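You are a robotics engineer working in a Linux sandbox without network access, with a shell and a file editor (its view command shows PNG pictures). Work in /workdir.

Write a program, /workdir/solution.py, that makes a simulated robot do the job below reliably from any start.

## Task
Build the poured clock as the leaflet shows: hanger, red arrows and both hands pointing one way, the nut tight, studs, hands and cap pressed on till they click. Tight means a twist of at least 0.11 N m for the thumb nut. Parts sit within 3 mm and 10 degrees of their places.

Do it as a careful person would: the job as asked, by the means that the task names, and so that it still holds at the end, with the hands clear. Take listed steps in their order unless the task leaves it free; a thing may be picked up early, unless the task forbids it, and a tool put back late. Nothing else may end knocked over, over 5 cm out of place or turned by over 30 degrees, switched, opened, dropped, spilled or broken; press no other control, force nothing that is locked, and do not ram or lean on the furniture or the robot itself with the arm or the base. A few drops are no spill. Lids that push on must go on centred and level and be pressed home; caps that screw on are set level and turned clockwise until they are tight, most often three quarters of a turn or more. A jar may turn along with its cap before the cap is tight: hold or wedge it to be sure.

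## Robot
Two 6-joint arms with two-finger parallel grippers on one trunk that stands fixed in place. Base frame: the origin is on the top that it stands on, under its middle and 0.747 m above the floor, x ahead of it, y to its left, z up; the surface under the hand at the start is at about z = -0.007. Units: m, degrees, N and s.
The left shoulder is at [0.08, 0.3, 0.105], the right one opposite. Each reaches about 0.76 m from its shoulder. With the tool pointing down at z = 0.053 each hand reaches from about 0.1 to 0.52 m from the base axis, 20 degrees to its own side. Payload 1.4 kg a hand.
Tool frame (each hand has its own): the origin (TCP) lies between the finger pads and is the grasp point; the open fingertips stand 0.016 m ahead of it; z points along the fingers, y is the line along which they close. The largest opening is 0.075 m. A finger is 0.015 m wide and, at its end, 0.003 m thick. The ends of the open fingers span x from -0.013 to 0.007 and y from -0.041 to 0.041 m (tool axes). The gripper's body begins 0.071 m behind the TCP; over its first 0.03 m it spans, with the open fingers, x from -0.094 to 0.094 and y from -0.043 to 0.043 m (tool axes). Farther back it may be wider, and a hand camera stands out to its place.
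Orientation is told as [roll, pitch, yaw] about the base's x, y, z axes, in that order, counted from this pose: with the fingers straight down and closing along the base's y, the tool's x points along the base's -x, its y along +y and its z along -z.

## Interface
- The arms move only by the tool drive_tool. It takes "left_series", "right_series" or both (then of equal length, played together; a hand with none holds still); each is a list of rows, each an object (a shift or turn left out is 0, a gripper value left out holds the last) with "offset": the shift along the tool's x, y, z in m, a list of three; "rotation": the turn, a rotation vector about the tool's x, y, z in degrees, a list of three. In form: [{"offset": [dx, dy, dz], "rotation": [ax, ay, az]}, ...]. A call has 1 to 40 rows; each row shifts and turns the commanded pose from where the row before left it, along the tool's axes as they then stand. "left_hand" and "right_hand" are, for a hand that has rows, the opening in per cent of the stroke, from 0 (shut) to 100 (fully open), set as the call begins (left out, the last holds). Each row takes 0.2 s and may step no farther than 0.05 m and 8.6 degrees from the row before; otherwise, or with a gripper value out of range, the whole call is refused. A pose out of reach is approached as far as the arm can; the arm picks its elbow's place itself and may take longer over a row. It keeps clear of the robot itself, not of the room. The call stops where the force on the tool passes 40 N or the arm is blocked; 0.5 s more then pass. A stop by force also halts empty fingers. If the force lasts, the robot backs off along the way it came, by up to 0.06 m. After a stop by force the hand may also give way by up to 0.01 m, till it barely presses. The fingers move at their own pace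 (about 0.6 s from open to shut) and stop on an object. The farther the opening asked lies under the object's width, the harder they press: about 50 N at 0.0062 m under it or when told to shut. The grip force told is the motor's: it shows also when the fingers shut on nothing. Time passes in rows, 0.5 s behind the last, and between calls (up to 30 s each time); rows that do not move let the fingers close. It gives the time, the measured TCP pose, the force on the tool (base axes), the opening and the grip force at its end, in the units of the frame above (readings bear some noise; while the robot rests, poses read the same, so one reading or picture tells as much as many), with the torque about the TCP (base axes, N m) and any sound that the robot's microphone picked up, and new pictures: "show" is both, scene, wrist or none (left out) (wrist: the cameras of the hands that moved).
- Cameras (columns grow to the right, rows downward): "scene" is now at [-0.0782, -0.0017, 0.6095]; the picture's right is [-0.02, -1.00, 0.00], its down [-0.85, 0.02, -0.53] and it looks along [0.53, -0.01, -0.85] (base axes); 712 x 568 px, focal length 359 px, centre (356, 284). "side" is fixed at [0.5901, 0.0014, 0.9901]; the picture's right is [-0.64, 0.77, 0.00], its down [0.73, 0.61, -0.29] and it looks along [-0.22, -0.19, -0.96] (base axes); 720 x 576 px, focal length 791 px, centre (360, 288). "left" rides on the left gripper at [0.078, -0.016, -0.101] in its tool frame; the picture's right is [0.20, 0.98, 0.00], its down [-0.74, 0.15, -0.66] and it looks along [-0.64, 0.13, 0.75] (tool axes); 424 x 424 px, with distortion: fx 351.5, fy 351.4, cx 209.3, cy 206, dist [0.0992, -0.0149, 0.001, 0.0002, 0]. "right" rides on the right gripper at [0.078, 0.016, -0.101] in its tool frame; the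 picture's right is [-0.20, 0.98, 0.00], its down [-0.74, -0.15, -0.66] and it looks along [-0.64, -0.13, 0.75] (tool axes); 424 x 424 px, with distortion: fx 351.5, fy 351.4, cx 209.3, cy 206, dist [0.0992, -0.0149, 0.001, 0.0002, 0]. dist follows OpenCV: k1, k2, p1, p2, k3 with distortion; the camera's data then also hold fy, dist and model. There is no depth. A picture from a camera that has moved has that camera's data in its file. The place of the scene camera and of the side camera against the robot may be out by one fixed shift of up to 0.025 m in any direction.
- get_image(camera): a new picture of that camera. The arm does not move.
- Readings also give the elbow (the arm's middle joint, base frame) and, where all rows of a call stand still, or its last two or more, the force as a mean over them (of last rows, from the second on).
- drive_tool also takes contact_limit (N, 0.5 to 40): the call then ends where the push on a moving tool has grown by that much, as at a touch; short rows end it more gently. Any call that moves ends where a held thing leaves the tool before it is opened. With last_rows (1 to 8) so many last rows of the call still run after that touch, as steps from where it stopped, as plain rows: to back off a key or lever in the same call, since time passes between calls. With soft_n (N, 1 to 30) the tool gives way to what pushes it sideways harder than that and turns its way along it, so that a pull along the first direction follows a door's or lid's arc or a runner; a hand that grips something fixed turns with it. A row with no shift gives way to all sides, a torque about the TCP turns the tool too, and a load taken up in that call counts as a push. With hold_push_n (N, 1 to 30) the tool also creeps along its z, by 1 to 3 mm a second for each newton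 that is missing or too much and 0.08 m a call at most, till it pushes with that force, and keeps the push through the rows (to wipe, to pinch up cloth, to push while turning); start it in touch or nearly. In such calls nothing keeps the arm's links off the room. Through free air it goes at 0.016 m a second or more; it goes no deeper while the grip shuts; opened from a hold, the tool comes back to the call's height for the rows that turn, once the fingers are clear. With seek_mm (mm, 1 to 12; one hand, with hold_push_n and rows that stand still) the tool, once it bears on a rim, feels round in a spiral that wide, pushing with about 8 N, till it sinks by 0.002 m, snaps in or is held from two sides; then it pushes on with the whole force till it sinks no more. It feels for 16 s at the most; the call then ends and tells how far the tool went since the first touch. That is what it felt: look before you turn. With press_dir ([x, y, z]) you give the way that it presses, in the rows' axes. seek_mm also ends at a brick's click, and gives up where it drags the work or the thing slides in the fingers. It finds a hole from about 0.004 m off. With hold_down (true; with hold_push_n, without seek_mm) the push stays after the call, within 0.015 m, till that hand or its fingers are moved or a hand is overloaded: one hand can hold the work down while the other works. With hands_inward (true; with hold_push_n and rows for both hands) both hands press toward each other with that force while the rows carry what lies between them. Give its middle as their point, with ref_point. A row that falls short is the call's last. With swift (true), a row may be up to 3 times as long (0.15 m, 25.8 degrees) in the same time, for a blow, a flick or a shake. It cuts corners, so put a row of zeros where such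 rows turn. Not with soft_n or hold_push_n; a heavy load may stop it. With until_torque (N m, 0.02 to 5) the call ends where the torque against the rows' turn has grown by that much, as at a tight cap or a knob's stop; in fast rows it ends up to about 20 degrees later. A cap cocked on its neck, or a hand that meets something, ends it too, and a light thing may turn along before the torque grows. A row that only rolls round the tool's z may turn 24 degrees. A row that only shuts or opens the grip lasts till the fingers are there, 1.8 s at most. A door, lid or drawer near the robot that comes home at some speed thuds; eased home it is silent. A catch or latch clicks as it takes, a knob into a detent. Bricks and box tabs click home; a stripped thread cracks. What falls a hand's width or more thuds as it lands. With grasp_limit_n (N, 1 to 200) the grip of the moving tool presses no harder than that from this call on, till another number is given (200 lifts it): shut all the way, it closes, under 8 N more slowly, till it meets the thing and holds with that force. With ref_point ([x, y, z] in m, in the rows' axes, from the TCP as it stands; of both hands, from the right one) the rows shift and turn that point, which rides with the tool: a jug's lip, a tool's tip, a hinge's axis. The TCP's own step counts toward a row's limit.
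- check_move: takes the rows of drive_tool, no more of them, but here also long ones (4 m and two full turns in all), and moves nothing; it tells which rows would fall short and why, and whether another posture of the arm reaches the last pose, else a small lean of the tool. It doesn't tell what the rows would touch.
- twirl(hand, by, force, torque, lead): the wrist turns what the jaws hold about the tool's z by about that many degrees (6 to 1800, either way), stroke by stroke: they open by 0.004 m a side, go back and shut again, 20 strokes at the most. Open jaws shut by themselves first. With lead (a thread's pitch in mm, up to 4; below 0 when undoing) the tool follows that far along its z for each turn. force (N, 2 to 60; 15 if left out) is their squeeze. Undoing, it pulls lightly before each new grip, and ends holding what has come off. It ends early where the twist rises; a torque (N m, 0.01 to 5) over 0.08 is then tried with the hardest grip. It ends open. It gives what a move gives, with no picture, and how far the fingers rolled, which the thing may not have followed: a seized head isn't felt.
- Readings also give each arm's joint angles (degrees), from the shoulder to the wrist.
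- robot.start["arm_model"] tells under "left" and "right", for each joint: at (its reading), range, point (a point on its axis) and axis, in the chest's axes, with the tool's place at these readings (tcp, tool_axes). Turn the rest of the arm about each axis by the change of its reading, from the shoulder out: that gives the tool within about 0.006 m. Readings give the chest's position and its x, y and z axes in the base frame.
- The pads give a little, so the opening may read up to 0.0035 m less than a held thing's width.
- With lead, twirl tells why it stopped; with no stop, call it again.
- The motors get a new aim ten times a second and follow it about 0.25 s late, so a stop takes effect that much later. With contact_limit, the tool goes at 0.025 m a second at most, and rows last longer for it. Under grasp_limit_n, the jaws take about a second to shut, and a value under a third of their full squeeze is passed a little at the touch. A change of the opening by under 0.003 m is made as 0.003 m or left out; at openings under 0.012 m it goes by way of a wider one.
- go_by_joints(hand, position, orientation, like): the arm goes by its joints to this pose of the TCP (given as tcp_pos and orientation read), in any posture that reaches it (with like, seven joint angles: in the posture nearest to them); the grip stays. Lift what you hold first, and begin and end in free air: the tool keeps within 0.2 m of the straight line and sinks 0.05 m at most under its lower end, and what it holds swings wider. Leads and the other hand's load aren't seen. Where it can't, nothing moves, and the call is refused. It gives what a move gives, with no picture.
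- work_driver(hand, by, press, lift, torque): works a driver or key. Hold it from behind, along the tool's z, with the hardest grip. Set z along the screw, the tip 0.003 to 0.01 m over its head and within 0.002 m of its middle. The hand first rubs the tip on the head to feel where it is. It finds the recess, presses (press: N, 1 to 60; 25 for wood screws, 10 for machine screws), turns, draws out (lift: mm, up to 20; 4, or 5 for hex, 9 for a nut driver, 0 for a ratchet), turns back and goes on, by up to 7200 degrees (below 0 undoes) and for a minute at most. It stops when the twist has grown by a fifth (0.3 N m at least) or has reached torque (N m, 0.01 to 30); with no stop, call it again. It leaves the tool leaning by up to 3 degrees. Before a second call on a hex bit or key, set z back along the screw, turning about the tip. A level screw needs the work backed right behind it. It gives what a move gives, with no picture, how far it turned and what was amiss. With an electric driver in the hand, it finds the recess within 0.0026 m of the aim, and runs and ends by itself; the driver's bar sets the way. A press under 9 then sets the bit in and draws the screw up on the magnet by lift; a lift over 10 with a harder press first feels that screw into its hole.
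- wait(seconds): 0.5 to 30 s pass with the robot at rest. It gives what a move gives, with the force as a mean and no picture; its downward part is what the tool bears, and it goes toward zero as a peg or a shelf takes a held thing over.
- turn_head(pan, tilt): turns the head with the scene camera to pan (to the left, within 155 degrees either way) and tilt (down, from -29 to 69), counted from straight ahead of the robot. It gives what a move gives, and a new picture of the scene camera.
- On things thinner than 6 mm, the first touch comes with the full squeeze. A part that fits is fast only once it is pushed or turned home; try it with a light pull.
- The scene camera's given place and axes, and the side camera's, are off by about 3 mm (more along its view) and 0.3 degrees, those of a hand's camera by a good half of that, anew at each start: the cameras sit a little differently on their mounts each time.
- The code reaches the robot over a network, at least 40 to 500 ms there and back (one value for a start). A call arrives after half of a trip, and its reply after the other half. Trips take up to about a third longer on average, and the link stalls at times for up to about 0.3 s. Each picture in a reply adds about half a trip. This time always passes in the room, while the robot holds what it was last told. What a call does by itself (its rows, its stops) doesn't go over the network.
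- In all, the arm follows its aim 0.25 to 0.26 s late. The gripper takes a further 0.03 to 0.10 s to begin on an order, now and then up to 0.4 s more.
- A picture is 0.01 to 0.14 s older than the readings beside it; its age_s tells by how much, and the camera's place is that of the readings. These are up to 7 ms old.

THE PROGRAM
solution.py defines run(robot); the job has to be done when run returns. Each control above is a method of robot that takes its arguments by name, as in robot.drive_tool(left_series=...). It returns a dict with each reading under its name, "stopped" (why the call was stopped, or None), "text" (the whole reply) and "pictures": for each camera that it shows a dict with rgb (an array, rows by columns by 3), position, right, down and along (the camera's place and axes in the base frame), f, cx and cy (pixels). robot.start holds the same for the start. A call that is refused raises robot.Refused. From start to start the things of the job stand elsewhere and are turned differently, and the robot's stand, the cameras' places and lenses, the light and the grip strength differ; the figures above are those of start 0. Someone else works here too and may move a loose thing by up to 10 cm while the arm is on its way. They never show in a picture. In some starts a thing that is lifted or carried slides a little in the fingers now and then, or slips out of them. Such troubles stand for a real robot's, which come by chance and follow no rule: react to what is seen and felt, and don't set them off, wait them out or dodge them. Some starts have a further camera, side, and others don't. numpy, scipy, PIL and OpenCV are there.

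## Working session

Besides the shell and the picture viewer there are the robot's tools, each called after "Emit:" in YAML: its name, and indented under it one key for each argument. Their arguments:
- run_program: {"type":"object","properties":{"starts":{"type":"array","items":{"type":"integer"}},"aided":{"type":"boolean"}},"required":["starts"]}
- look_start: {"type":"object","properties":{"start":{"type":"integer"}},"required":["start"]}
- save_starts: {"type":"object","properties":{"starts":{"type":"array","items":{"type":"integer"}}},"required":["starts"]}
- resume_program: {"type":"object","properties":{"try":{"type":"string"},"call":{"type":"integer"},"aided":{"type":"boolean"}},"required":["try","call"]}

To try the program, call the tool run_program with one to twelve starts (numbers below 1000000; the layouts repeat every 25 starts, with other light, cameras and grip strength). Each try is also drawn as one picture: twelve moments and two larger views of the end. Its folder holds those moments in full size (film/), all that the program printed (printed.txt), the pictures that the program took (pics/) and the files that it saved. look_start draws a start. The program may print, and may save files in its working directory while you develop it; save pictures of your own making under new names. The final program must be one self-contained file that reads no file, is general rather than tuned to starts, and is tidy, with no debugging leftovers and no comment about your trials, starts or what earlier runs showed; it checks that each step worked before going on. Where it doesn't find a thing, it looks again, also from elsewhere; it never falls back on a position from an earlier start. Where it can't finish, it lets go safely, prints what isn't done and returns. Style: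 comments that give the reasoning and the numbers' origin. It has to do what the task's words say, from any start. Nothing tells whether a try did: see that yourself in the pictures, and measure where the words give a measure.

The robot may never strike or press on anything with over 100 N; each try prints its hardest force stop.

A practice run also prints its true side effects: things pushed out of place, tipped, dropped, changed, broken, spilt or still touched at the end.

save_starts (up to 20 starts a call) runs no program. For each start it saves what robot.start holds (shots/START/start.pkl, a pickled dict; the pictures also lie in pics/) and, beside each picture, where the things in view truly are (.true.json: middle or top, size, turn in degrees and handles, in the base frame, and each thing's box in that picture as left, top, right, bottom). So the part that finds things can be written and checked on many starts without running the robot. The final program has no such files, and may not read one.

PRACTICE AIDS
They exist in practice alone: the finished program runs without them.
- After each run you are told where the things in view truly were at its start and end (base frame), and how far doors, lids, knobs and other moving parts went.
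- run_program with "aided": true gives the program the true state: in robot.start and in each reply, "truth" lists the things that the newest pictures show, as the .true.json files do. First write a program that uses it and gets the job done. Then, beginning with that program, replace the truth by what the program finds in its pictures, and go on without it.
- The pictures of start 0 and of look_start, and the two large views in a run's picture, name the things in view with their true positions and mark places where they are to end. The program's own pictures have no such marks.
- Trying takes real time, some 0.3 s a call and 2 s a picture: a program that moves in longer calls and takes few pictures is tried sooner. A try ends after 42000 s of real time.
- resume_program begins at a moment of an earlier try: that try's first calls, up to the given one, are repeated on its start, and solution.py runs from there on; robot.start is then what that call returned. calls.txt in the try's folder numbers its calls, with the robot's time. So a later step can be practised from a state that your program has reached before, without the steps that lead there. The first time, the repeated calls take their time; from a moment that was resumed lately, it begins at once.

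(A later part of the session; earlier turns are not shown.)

```bash
cd /workdir; wc -l src/*.py; ls dev | head -100 | tr '\n' ' '; ls runs | tail -12; df -h /workdir | tail -1
```

```text
   146 src/a_base.py
   261 src/b_shapes.py
   111 src/c_belief.py
   296 src/d_vision.py
   241 src/e_arm.py
   195 src/f_world.py
   212 src/g_motion.py
   225 src/h_search.py
   272 src/i_planning.py
   393 src/j_handling.py
   133 src/k_job.py
  2485 total
E G L S __pycache__ armfit.py avg_side.py build.py cam.py ck.py clr.py colors.py dialC.pkl dialba.py e.py ed.py fing.py fingba.py fingba2.py geo.pkl geo.py geoba.py geoq.pkl gr.py hooks.py k1.py k2.py k3.py k4.py kd.py ke.py ki.py kin.py lay.py lf.py live.py m1.py m10.py m11.py m12.py m2.py m3.py m4.py m5.py m6.py m7.py m8.py m9.py masks.pkl mo.py mont.py mv.py mv2.py off.py old_handling.py ov.py ov2.py prog.py r1.py r2.py resume.txt runs.py s4.py s5.py step.pkl step.py step2.py step3.py t1.py t_ba.py t_cls.py t_cm.py t_dial.py t_gam.py t_gold.py t_head.py t_id.py t_id2.py t_ly.py t_map.py t_map2.py t_plan.py t_self.py t_self2.py t_shaft.py t_spin.py truth.py vs.py z1.py z2.py z3.py 048_start0
048_start10
048_start11
048_start14
048_start15
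048_start20
049_start0
049_start11
049_start15
049_start19
049_start20
049_start5
/dev/vda        252G  7.1G   75G   9% /
```

```bash
cd /workdir; cat src/k_job.py
```

```text
# ------------------------------------------------------------------ the job

class Job(Handler):
    def is_home(self, part):
        """Whether the part sits in its seat, within about half of what the task allows."""
        for seat in self.seats(part):
            error = inv(seat.local) @ part.within(seat.parent)
            if part.name == "thumb nut":            # anywhere on the thread
                error[Z, 3] = max(error[Z, 3], 0)
            if (norm(error[:3, 3]) < 2 and tilt_of(error) < 6 * DEG and part.parent is seat.parent
                    and (part.name in ROUND + ("dial",) or abs(yaw_of(error)) < 4 * DEG)):
                return True
        return False

    def carry(self, part, regrasp):
        """Brings the part to its seat, or one station nearer to it. With regrasp, a part that
        is in a hand already is set down first."""
        seats = self.seats(part)
        if isinstance(part.parent, Arm):
            arm = part.parent
            stations = self.plan(part, seats, detour=True)[0][len(seats):] if regrasp else seats
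        else:
            if abs(part.pose[Z, Z]) < 0.5:
                self.tell_ends(part)
            stations, cost, arm, grip = self.plan(part, seats)
            if cost == np.inf:
                raise Trouble(f"no hand can take the {part.name}")
            self.failed.append((arm, part.pose @ grip))
            (self.take_dial if part.name == "dial" else self.take)(part, arm, grip)
            self.failed.clear()
            log_truth(part), checkpoint(self, "held " + part.name)  #dev
        station, local = self.choose_place(arm, stations)
        if not station:
            station, local = self.choose_place(arm, self.plan(part, seats, detour=True)[0])
        self.put(arm, station, local)
        if station.is_seat and part.name in PRESSED and part not in self.done:
            self.press_again(part, station)
        log_truth(part), checkpoint(self, "put " + part.name)  #dev

    def press_again(self, part, seat):
        """The grip in which the part came was too slanted or too deep to press it home."""
        _, cost, arm, grip = self.plan(part, [seat])
        if cost < np.inf:
            self.grasp(part, arm, raised(grip, 0.7))
            arm.clicked = False
            self.press(arm)
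        if part not in self.done:
            raise Trouble(f"the {part.name} did not click")
        self.let_go(arm, seat)

    def withdraw(self):
        """Gets the hands out of whatever they were doing."""
        for arm in self.arms:
            if arm.held and not self.holds(arm, arm.held):
                print(f"the {arm.held.name} has left the fingers")
                part, arm.held = arm.held, None
                parent, z = self.support(part.pose[:3, 3], part)
                pose = upright(part.pose)
                pose[Z, 3] = z
                part.put(parent, inv(parent.pose) @ pose, doubt(6, 0.3, 0.5, 10))
            if not self.is_parked(arm):
                with contextlib.suppress(Stopped):
                    if not arm.held:
                        arm.set_opening(arm.opening + 12)
                        if abs(arm.pose[Z, Y]) > 0.7 and norm(self.kit["dial"].middle - arm.pose[:3, 3]) < 100:
                            self.back_out(arm)
                    self.rise(arm, 35)

    def mount(self, part):
        troubles = 0
        for _ in range(14):
            try:
                if self.unsure:
                    self.withdraw()
                    self.locate(self.kit["holder"])
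                    if not isinstance(part.parent, Arm) and part not in self.done:
                        self.locate(part)
                    self.unsure = False
                if part in self.done:
                    return
                if part.name in PRESSED or not self.is_home(part):
                    self.carry(part, regrasp=troubles % 3 == 2)
                    continue
                if part.name == "dial":
                    self.align_dial(-2 * DEG)
                elif part.name == "thumb nut":
                    self.tighten()
                self.done.append(part)
            except FAULTS as trouble:
                print(trouble)
                if not isinstance(trouble, Trouble): log(traceback.format_exc())  #dev
                log("TROUBLE", trouble)  #dev
                self.unsure, troubles = True, troubles + 1
                checkpoint(self, "trouble")  #dev
                if troubles > 6:
                    break
                if troubles > DEV.patience: break  #dev
        raise Trouble(f"the {part.name} could not be put in its place")

    def clear_hands(self):
        """Sets down what a hand still holds, and takes both hands out of the way."""
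        for arm in self.arms:
            with contextlib.suppress(*FAULTS):
                self.withdraw()
                if part := arm.held:
                    self.put(arm, *self.choose_place(arm, self.rests(part, self.seats(part)[0])))
            with contextlib.suppress(*FAULTS):
                if arm.held:
                    self.withdraw()
                    self.lay_aside(arm)
            with contextlib.suppress(*FAULTS):
                self.park(arm)

    def build(self):
        parts = [thing for name in SEATS for thing in self.things if thing.name == name]
        try:
            if self.kit["holder"].parent: self.survey = int  #dev
            self.survey()
            checkpoint(self, "surveyed")  #dev
            for part in parts:
                if part.name == DEV.until: break  #dev
                self.unsure |= not part.parent
                self.mount(part)
        except FAULTS as trouble:
            if not isinstance(trouble, Trouble): log(traceback.format_exc())  #dev
            print(f"Stopping: {trouble}.")
        self.clear_hands()
        left = [part.name for part in parts if part not in self.done]
        print("Not done: " + ", ".join(left) if left else "The clock is built.")


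def run(robot):
    Job(robot).build()
```

```bash
cd /workdir; cat src/j_handling.py
```

```text
# ------------------------------------------------------------------ taking and setting down

GRASP_TOLERANCE = (1.5, 1.5, 1.2)       # about the scatter with which the soft joints come to rest
PUSHES = (2, 8, 14, 20, 25, 29, 32)     # N; push fits take 5 to about 25
MOST_WRIST_TORQUE = 4500                # N mm; it winds the soft wrist up by 26 degrees
# The heights over their seats at which the small parts can catch.
LEDGES = {name: [top - SEATS[name][0] for _, top in SHAFT] for name in ON_BOARD} | {"stud": [4.4]}
TIGHT = 0.16                            # N m; the task asks for 0.11


class Handler(Planner):
    def above(self, arm, tool, height):
        """The tool raised. At the end of the arm's reach it also comes nearer, close to the
        robot it goes ahead, and failing that it rises less."""
        inward = (arm.axis - tool[:2, 3]) / norm(arm.axis - tool[:2, 3])
        drifts = [*np.outer([0, 0.15, 0.3, 0.6], inward), (0.4, 0), (0.9, 0), -0.9 * inward]
        for share, drift in itertools.product((1, 0.7, 0.4), drifts):
            pose = shift(*np.multiply([*drift, share], height)) @ tool
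            joints = arm.joints_at(pose)
            if (joint_room(joints) > DEG and self.walls.crowding(arm, pose[None], 0) < BLOCKED
                    and arm.allows(joints[None])):
                return pose
        return raised(tool, 10)

    def rise(self, arm, straight, more=22):
        clear = self.above(arm, arm.pose, straight + 4)
        arm.follow([*between(arm.pose, clear, 6), *between(clear, self.above(arm, clear, more), 9)],
                   False)

    def expect(self, arm, *things):
        """Looks, and makes sure of these things or of something that lies on them."""
        seen = self.look(arm)
        for thing in things:
            if not any(other is thing or other.rests_on(thing) for other in seen):
                raise Trouble(f"the {thing.name} is not seen where it should be")

    def close_in(self, arm, goal, tolerance):
        """Moves and looks until the tool is within the tolerance of goal(). The joints stick
        and slip, so each try is a new draw; the tolerance widens a little with each."""
        for attempt in range(7):
            arm.move(goal())
            self.look(arm)
            miss = goal()[:3, 3] - arm.pose[:3, 3]
            log("   miss", miss)  #dev
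            if (abs(miss) < np.multiply(tolerance, 1 + 0.12 * attempt)).all():
                return
        if norm(miss) > 4:
            raise Trouble(f"the {arm.name} hand does not get to where it is sent")

    @staticmethod
    def holds(arm, part):
        """The pads give, so the opening reads up to 3.5 mm under the width."""
        return -4.2 < arm.opening - HOLDS[part.name][0] < 2.5

    def shut(self, arm, part, force=200):
        arm.set_opening(0, grasp_limit_n=15 if part.name == "rubber washer" else force)
        if arm.opening > HOLDS[part.name][0]:
            arm.set_opening(0)
        if not self.holds(arm, part):
            raise Trouble(f"the fingers did not close on the {part.name}")

    def grasp(self, part, arm, grip):
        top, gap = self.station_of(part).top, gap_for(part.name)
        self.travel(arm, self.above(arm, part.pose @ grip, max(30, top + 12)), gap + 8)
        self.expect(arm, part.parent if top > 7 else part)      # on the shaft, it stays put
        arm.move(raised(part.pose @ grip, 10), opening=gap)
        self.look(arm)
        self.close_in(arm, lambda: part.pose @ grip, GRASP_TOLERANCE)
        if rolled := abs(grip[Z, Y]) > ASKEW:       # any higher, and the upper finger would miss
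            arm.follow([raised(part.pose @ grip, -2.5)], False)
        self.shut(arm, part, 15 if rolled else 200)
        if part.root is not part:
            part.root.loosen(doubt(0.3, 0, 0, 0.2))
        # The closing pads push the part to their middle and turn its faces along theirs,
        # unless it jams askew, which keeps them farther apart.
        local = part.within(arm)
        across, middle = local[Y, :3], np.array([*grip[:2, 3] * (part.name == "hanger"),
                                                 max(0, HOLDS[part.name][1])])
        face = np.round(across) if part.name in ("movement", "hanger") else across * [1, 1, 0]
        if arm.opening > HOLDS[part.name][0] - 0.4:
            face = across
        part.hand_over(arm, shift(*middle - across * (local @ [*middle, 1])[Y])
                       @ twist([0, 0, 0, *np.cross(face / norm(face), across)]) @ shift(*-middle))
        part.loosen(doubt(0.4, 0.25, 1, 1))
        arm.held = part

    def take(self, part, arm, grip):
        top = self.station_of(part).top
        self.grasp(part, arm, grip)
        self.rise(arm, top)
        self.look(arm)
        log("   in hand", untwist(grip @ part.within(arm)) * [1, 1, 1, 57, 57, 57])  #dev

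    @staticmethod
    def rocking(dial):
        """The dial's rim is taken with the hand pitched, and the closing fingers rock it up
        over the puck's far edge, 113 mm away. Gives the shift with which the hand follows."""
        normal = dial[:3, Z]
        sine = norm(normal[:2])
        return 113 * np.r_[normal[:2] / sine * (1 - normal[Z]), sine] - RIM_DROP * normal

    def take_dial(self, dial, arm, grip):
        self.travel(arm, dial.pose @ grip @ shift(z=-RIM_WAY), gap_for("dial"))
        self.expect(arm, dial)
        self.close_in(arm, lambda: dial.pose @ grip @ shift(z=10 - RIM_WAY), 2)
        self.close_in(arm, lambda: dial.pose @ grip, 1.8)
        normal = grip[:3, Y] * np.sign(grip[Z, Y])
        ahead = turn(Z, np.arctan2(normal[Y], normal[X]))
        dial.put(arm, inv(grip) @ ahead @ rim_tip(np.arccos(normal[Z])) @ inv(ahead), doubt(3, 0.7, 1, 2.5))
        arm.held = dial
        half = shift(*self.rocking(dial.pose) / 2)
        start = arm.pose
        arm.move(half @ start, 10, opening=14)
        arm.move(half @ half @ start, 10, opening=0, grasp_limit_n=200)     # before it can slide off
        self.shut(arm, dial)
        self.kit["puck"].loosen(doubt(2))
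        self.rise(arm, 0)
        self.look(arm)

    def lower(self, arm, station, place):
        """Feeds the held part down to place(). The holes have tenths of a millimetre to spare,
        less than the arm can aim; so a part that catches is eased in, or lifted and set again."""
        part, bias = arm.held, np.zeros(3)

        def tool(height):
            return shift(*bias) @ raised(place(), height) @ inv(part.within(arm))

        def offset():
            self.look(arm)
            log("   off", (part.pose - place())[:3, 3])  #dev
            return (part.pose - place())[:3, 3]

        self.close_in(arm, lambda: tool(station.top + 5), (1.2, 1.2, 2.5))
        off, caught = (part.pose - place())[:3, 3], False
        for _ in range(16):
            target = max(station.aim, off[Z] - (6 if caught else 9))
            heights = np.arange(target, max(off[Z], target + 1) + 4 * caught, 2.5)[::-1]
            if caught:
                heights = [off[Z] + 5] * 2 + [*heights]
            arm.follow([tool(height) for height in heights], False)
            off = offset()
            bias = np.clip(bias - 0.3 * off * [1, 1, 0], -2.5, 2.5)
            caught, ledge = off[Z] > target + 3, off[Z]
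            # If it looks centred, the error lies along the line of sight.
            sight = (part.pose - arm.camera.pose)[:3, 3]
            ways = [sight, -sight] if norm(off[:2]) < 0.8 else [-off, off] if norm(off[:2]) < 2 else [-off]
            for way in ways:
                if caught and off[Z] > station.end and not arm.clicked:
                    self.ease_in(arm, np.arctan2(way[Y], way[X]))
                    log("   off ~")  #dev
                    off = offset()
                    caught = off[Z] > ledge - 1.5
            if off[Z] <= station.end and target < station.aim + 2 or arm.clicked:
                if norm(off[:2]) > (4 if part.name in KNOBS + ("movement",) else 8):
                    raise Trouble(f"the {part.name} went down beside its place")
                return
            # A picture tells little of a small part's distance; the edge that it rests on does.
            miss = min(np.subtract(LEDGES.get(part.name, [99]), off[Z]), key=abs)
            if caught and station.is_seat and abs(miss) < 2.8:
                part.hand_over(arm, inv(part.pose) @ shift(*miss * sight[Z] * sight / (sight @ sight)) @ part.pose)
                log("   off ledge", round(miss, 1))  #dev
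        raise Trouble(f"the {part.name} does not go into its place")

    def set_down(self, arm, local):
        """Lowers the held part until the table holds the arm back; a picture of the bare top
        does not tell its height."""
        part = arm.held

        def tool(height):
            return raised(self.table.pose @ local, height) @ inv(part.within(arm))

        self.close_in(arm, lambda: tool(8), 3)
        for height in range(1, -16, -3):
            arm.follow([tool(height)], False)
            if arm.pose[Z, 3] > tool(height)[Z, 3] + 4:
                pose, slopes = part.seen_from(self.table)
                log("   touch", round(pose[Z, 3] - local[Z, 3], 1))  #dev
                self.belief.update(pose[Z:3, :3] @ slopes[:3], (local - pose)[Z:3, 3])
                return arm.follow([raised(arm.pose, -1.5)], False)
        raise Trouble(f"the {part.name} does not meet the table")

    def lay_aside(self, arm):
        """Lays the held part on a clear spot, just as it hangs from the fingers. These point
        down, or for the dial nearly ahead."""
        part, spot = arm.held, self.free_spots(arm.held)[2 + (arm.side < 0)]
        tool = DOWN
        if part.name == "dial":
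            tool = leaning(0, 65 * DEG) @ turn(Z, np.pi / 2 * np.sign(part.within(arm)[Y, Z]))
        lowest = apply(tool, np.r_[arm.load, finger_points(arm.opening) + [0, 0, 2]])[:, Z].min()
        middle = apply(tool, arm.load).mean(0)
        tool = self.table.pose @ shift(*spot - middle[:2], -lowest) @ tool
        self.travel(arm, raised(tool, 30))
        self.set_down(arm, inv(self.table.pose) @ tool @ part.within(arm))
        arm.held = None
        part.hand_over(self.table)
        arm.set_opening(gap_for(part.name))
        self.rise(arm, 30)

    @staticmethod
    def ease_in(arm, heading):
        """Slides a part over the edge it has caught on, tipped so that one side dips in and
        stops it at the right place, and levels it there. A peg dips its front, a ring its back."""
        part = arm.held
        if part.name == "movement":             # corner first
            corner = yaw_of(part.pose) + np.pi / 4
            heading = corner + np.pi / 2 * round((heading - corner) / (np.pi / 2))
        ahead, across = turn(Z, heading)[:3, :2].T
        tip = (4 if part.name in ("movement", "stud") else -4) * DEG
        force, tipped, twisted = np.array([[0, 0.7, 1.4, 1.8, 1.8, 1.4, 1.2, 1.2, 1.2, 1.2, 0.5, 0],
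                                           [0.6, 1, 1, 1, 1, 0.5, 0, 0, 0, 0, 0, 0],
                                           [0, 0, 0, 0, 0, 2, 2, 0.7, -0.7, -2, 0, 0]])[..., None]
        arm.push(part.pose[:3, 3], force * ahead - [0, 0, 4], tipped * tip * across + twisted * [0, 0, DEG])

    def press(self, arm):
        """Pushes the held part down with a slight wobble, ever harder, until it clicks."""
        wobble = 1.2 * DEG * np.array([[1, 0, 0], [0, 1, 0], [-1, 0, 0], [0, -1, 0], [0, 0, 0]])
        point, start, force = arm.held.pose[:3, 3], arm.joints, 2
        # The studs' holes lie outside the holder's posts, so the clock would tip. A push toward
        # the middle sets the movement against the far bracket, where friction then locks it.
        inward = 3.5 / 60 * (self.kit["dial"].pose[:3, 3] - point) * [1, 1, 0]
        lever = norm((link_poses(arm.side, start)[3][:3, 3] - point)[:2])
        for harder in PUSHES:
            if not arm.clicked and harder * lever < MOST_WRIST_TORQUE:
                forces = inward - np.outer(np.linspace(force, harder, 5), [0, 0, 1])
                arm.push(point, forces, wobble, start)
                force = harder
        log("   press", force, arm.clicked, round(lever))  #dev
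        arm.push(point, np.outer(np.linspace(force, 0, 5), [0, 0, -1]), start=start)
        if arm.clicked:
            self.done.append(arm.held)

    def put(self, arm, station, local):
        part = arm.held
        if not station:
            self.lay_aside(arm)
            raise Trouble(f"the {part.name} suits no place as it was held")
        if part.name == "dial" and not station.is_seat:
            local = shift(*self.rocking(local)) @ local

        def place():
            return station.parent.pose @ local

        self.travel(arm, self.above(arm, raised(place(), station.top + 6) @ inv(part.within(arm)), 14))
        self.expect(arm, *[] if station.parent is self.table else [station.parent.root])
        arm.clicked = False
        if station.parent is self.table and part.name != "dial":
            self.set_down(arm, local)
        else:
            self.lower(arm, station, place)
        if station.is_seat and part.name in PRESSED:
            self.press(arm)
        self.let_go(arm, station)

    def let_go(self, arm, station):
        part, arm.held = arm.held, None
        part.hand_over(station.parent)
        if part.name != "dial":
            arm.set_opening(gap_for(part.name) + 2)
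            self.rise(arm, station.top, 28)
        else:
            if station.is_seat:
                arm.set_opening(29)     # the lower finger just clears the holder's posts
            else:
                half, start = shift(*self.rocking(part.pose) / -2), arm.pose
                arm.move(half @ start, 8, free=False)
                arm.move(half @ half @ start, 8, free=False, opening=14)
                arm.set_opening(gap_for("dial"))
            self.back_out(arm)
            self.rise(arm, 0, 50)
        self.settle(part, station, arm)

    @staticmethod
    def back_out(arm):
        """Draws the lower finger from under the dial; if it rose, it would lever the clock up."""
        arm.move(shift(*-RIM_WAY * arm.pose[:2, Z] / norm(arm.pose[:2, Z]), -1) @ arm.pose, 6, free=False)

    def settle(self, part, station, arm):
        """Finds where a part that was let go of has come to rest: in place, or caught over it."""
        spin = turn(Z, yaw_of(inv(station.local) @ part.local @ inv(station.lying)))
        yaw = 0 if part.name in ROUND and station.is_seat else 3
        caught = station.parent, part.local, doubt(1, 2, 3, yaw)
        part.put(station.parent, station.local @ spin @ station.lying,
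                 doubt(0.35 if station.top else 2, 0.3, 0.3, yaw, station.lying))
        part.root.loosen(doubt(0.3, 0, 0, 0.2, part.root.local))
        if station.is_seat and part.name.endswith("washer"):
            self.look(arm)              # it was seen going down round the shaft, and can't leave it
        elif part.name in KNOBS and not station.is_seat:
            self.locate(part)
        elif not self.confirm(part, arm):
            if not (self.last and self.try_poses(self.last, part, [caught])[0] > 0):
                raise Trouble(f"the {part.name} is not seen where it was set down")

    def strokes(self, point, opening, without):
        """The arm that can turn farthest about the vertical through a point, and its tool's
        poses about that point, counter-clockwise and 8 degrees apart."""
        best = 0, None, None
        for arm in self.arms:
            relief = self.relief(arm, without)
            for lean in (0, 10, -10, 20, 30, 40):
                tools = turn(Z, np.arange(0, 720, 8) * DEG) @ pinch(1.5, lean * DEG)
                cost = self.awkwardness(arm, relief, shift(*point) @ tools, opening, 8)
                ends = np.flatnonzero(np.isinf(cost))
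                for first, last in zip(ends + 1, ends[1:]):
                    merit = (1 / (1 + 0.1 * cost[first:last])).sum()
                    if last - first > 3 and merit > best[0]:
                        best = merit, arm, tools[first:last]
        if not best[0]:
            raise Trouble("no hand can turn there")
        return best[1:]

    def align_dial(self, least):
        """Turns the loose dial on the shaft with the open fingertips, unless its arrow is
        between that angle and 6 degrees counter-clockwise of the movement's. Gives the angle."""
        dial, movement = self.kit["dial"], self.kit["movement"]
        for attempt in range(4):
            angle = yaw_of(dial.within(movement))
            log("   spin", round(angle / DEG, 1)), log_truth(dial)  #dev
            if least < angle < 6 * DEG:
                break
            arm, tools = self.strokes(raised(dial.pose, 5)[:3, 3], 72, [dial])
            span = 8 * DEG * (len(tools) - 2)
            # The fingers slip a little, so each try goes farther.
            swing = np.clip(2 * DEG - angle - np.sign(angle) * (1 + 2 * attempt) * DEG, -span, span)
            first = turn(Z, -swing / 2) @ tools[len(tools) // 2]

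            def tool(height=5):
                return shift(*raised(dial.pose, 5 + height)[:3, 3]) @ first

            self.travel(arm, self.above(arm, tool(0), 45), 72)
            self.expect(arm, dial)
            self.close_in(arm, tool, (1.5, 1.5, 2.5))
            arm.move(tool(-3), 3)
            top, force = raised(dial.pose, 5)[:3, 3], [0, 0, -7]
            arm.push(top, np.outer([0.5, 1, 1], force))         # now both fingers bear
            angles = np.r_[np.linspace(0, swing, 3 + int(abs(swing) / (6 * DEG))), [swing] * 3]
            shares = [1] * (len(angles) - 2) + [0.5, 0]
            arm.push(top, np.outer(shares, force), np.outer(angles, [0, 0, 1]))
            dial.hand_over(dial.parent, turn(Z, 0.7 * swing))
            dial.loosen(doubt(yaw=5))
            self.rise(arm, 30)
            if not self.confirm(dial):
                raise Trouble("the dial's arrow is not seen")
        if abs(angle := yaw_of(dial.within(movement))) > 7 * DEG:
            raise Trouble("the dial does not follow the fingers")
        return angle

    def tighten(self):
        """Screws the nut down in strokes about the true vertical, until two strokes in a row
        end on its torque. It has 6 mm to go with a pitch of 1 mm."""
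        nut, movement, dial = (self.kit[name] for name in ("thumb nut", "movement", "dial"))
        gap = gap_for(nut.name)
        arm, tools = self.strokes(raised(movement.pose, NUT_DOWN + 3.5)[:3, 3], gap, [nut])
        turned, stops, back, limit = 0, 0, None, -4.5 * DEG

        def grips(height):
            return shift(*raised(nut.pose, 3.5 + height)[:3, 3]) @ tools

        while turned < 12 * 360:
            if back is None:
                self.travel(arm, self.above(arm, grips(0)[-1], 35), gap)
            else:
                arm.follow([*between(arm.pose, grips(6)[back]), *grips(6)[back:]], False)
            self.expect(arm, movement.root)
            drift, height = yaw_of(dial.within(movement)), nut.within(movement)[Z, 3] - NUT_DOWN
            log("   stroke", turned, stops, f"height {height:.1f} drift {drift / DEG:.1f}"), log_truth(nut, dial)  #dev
            if stops >= 2 and height < 1.5:
                return self.rise(arm, 30)
            if drift < limit and not stops and height > 0.5:    # the loose dial creeps along
                self.rise(arm, 30)
                limit = min(limit, self.align_dial(-2 * DEG) - DEG)
                turned, back = turned + 200, None
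                continue
            self.close_in(arm, lambda: grips(0)[-1], (1.5, 1.5, 1.5))
            self.shut(arm, nut, 7)      # slowly: a jerk would turn the movement under the dial
            arm.drive([arm.aim], 0, grasp_limit_n=200)
            # A light push starts the thread; near the end short rows keep the stop gentle.
            way = grips(-4 if height > 4.5 else -2.5)[::-1]
            if height < 1.5:
                way = np.concatenate([between(*ends, turn_step=4.5 * DEG) for ends in zip(way, way[1:])])
            try:
                arm.follow(way, False, until_torque=TIGHT)
                stops = 0
            except Stopped as stop:
                stops += "torque" in str(stop)
            arm.set_opening(gap)
            back = norm(tools[:, :3, :3] - arm.pose[:3, :3], axis=(1, 2)).argmin()
            angle = 8 * (len(tools) - 1 - back)
            turned += max(angle, 100)
            nut.hand_over(movement, shift(z=-np.clip(height, 0, angle / 360)))
            nut.loosen(doubt(0.05, 0.3))
            dial.loosen(doubt(0.1, 0, 0, 1))
            movement.loosen(doubt(0.3, 0, 0, 0.3))
        raise Trouble("the thumb nut does not get tight")
```

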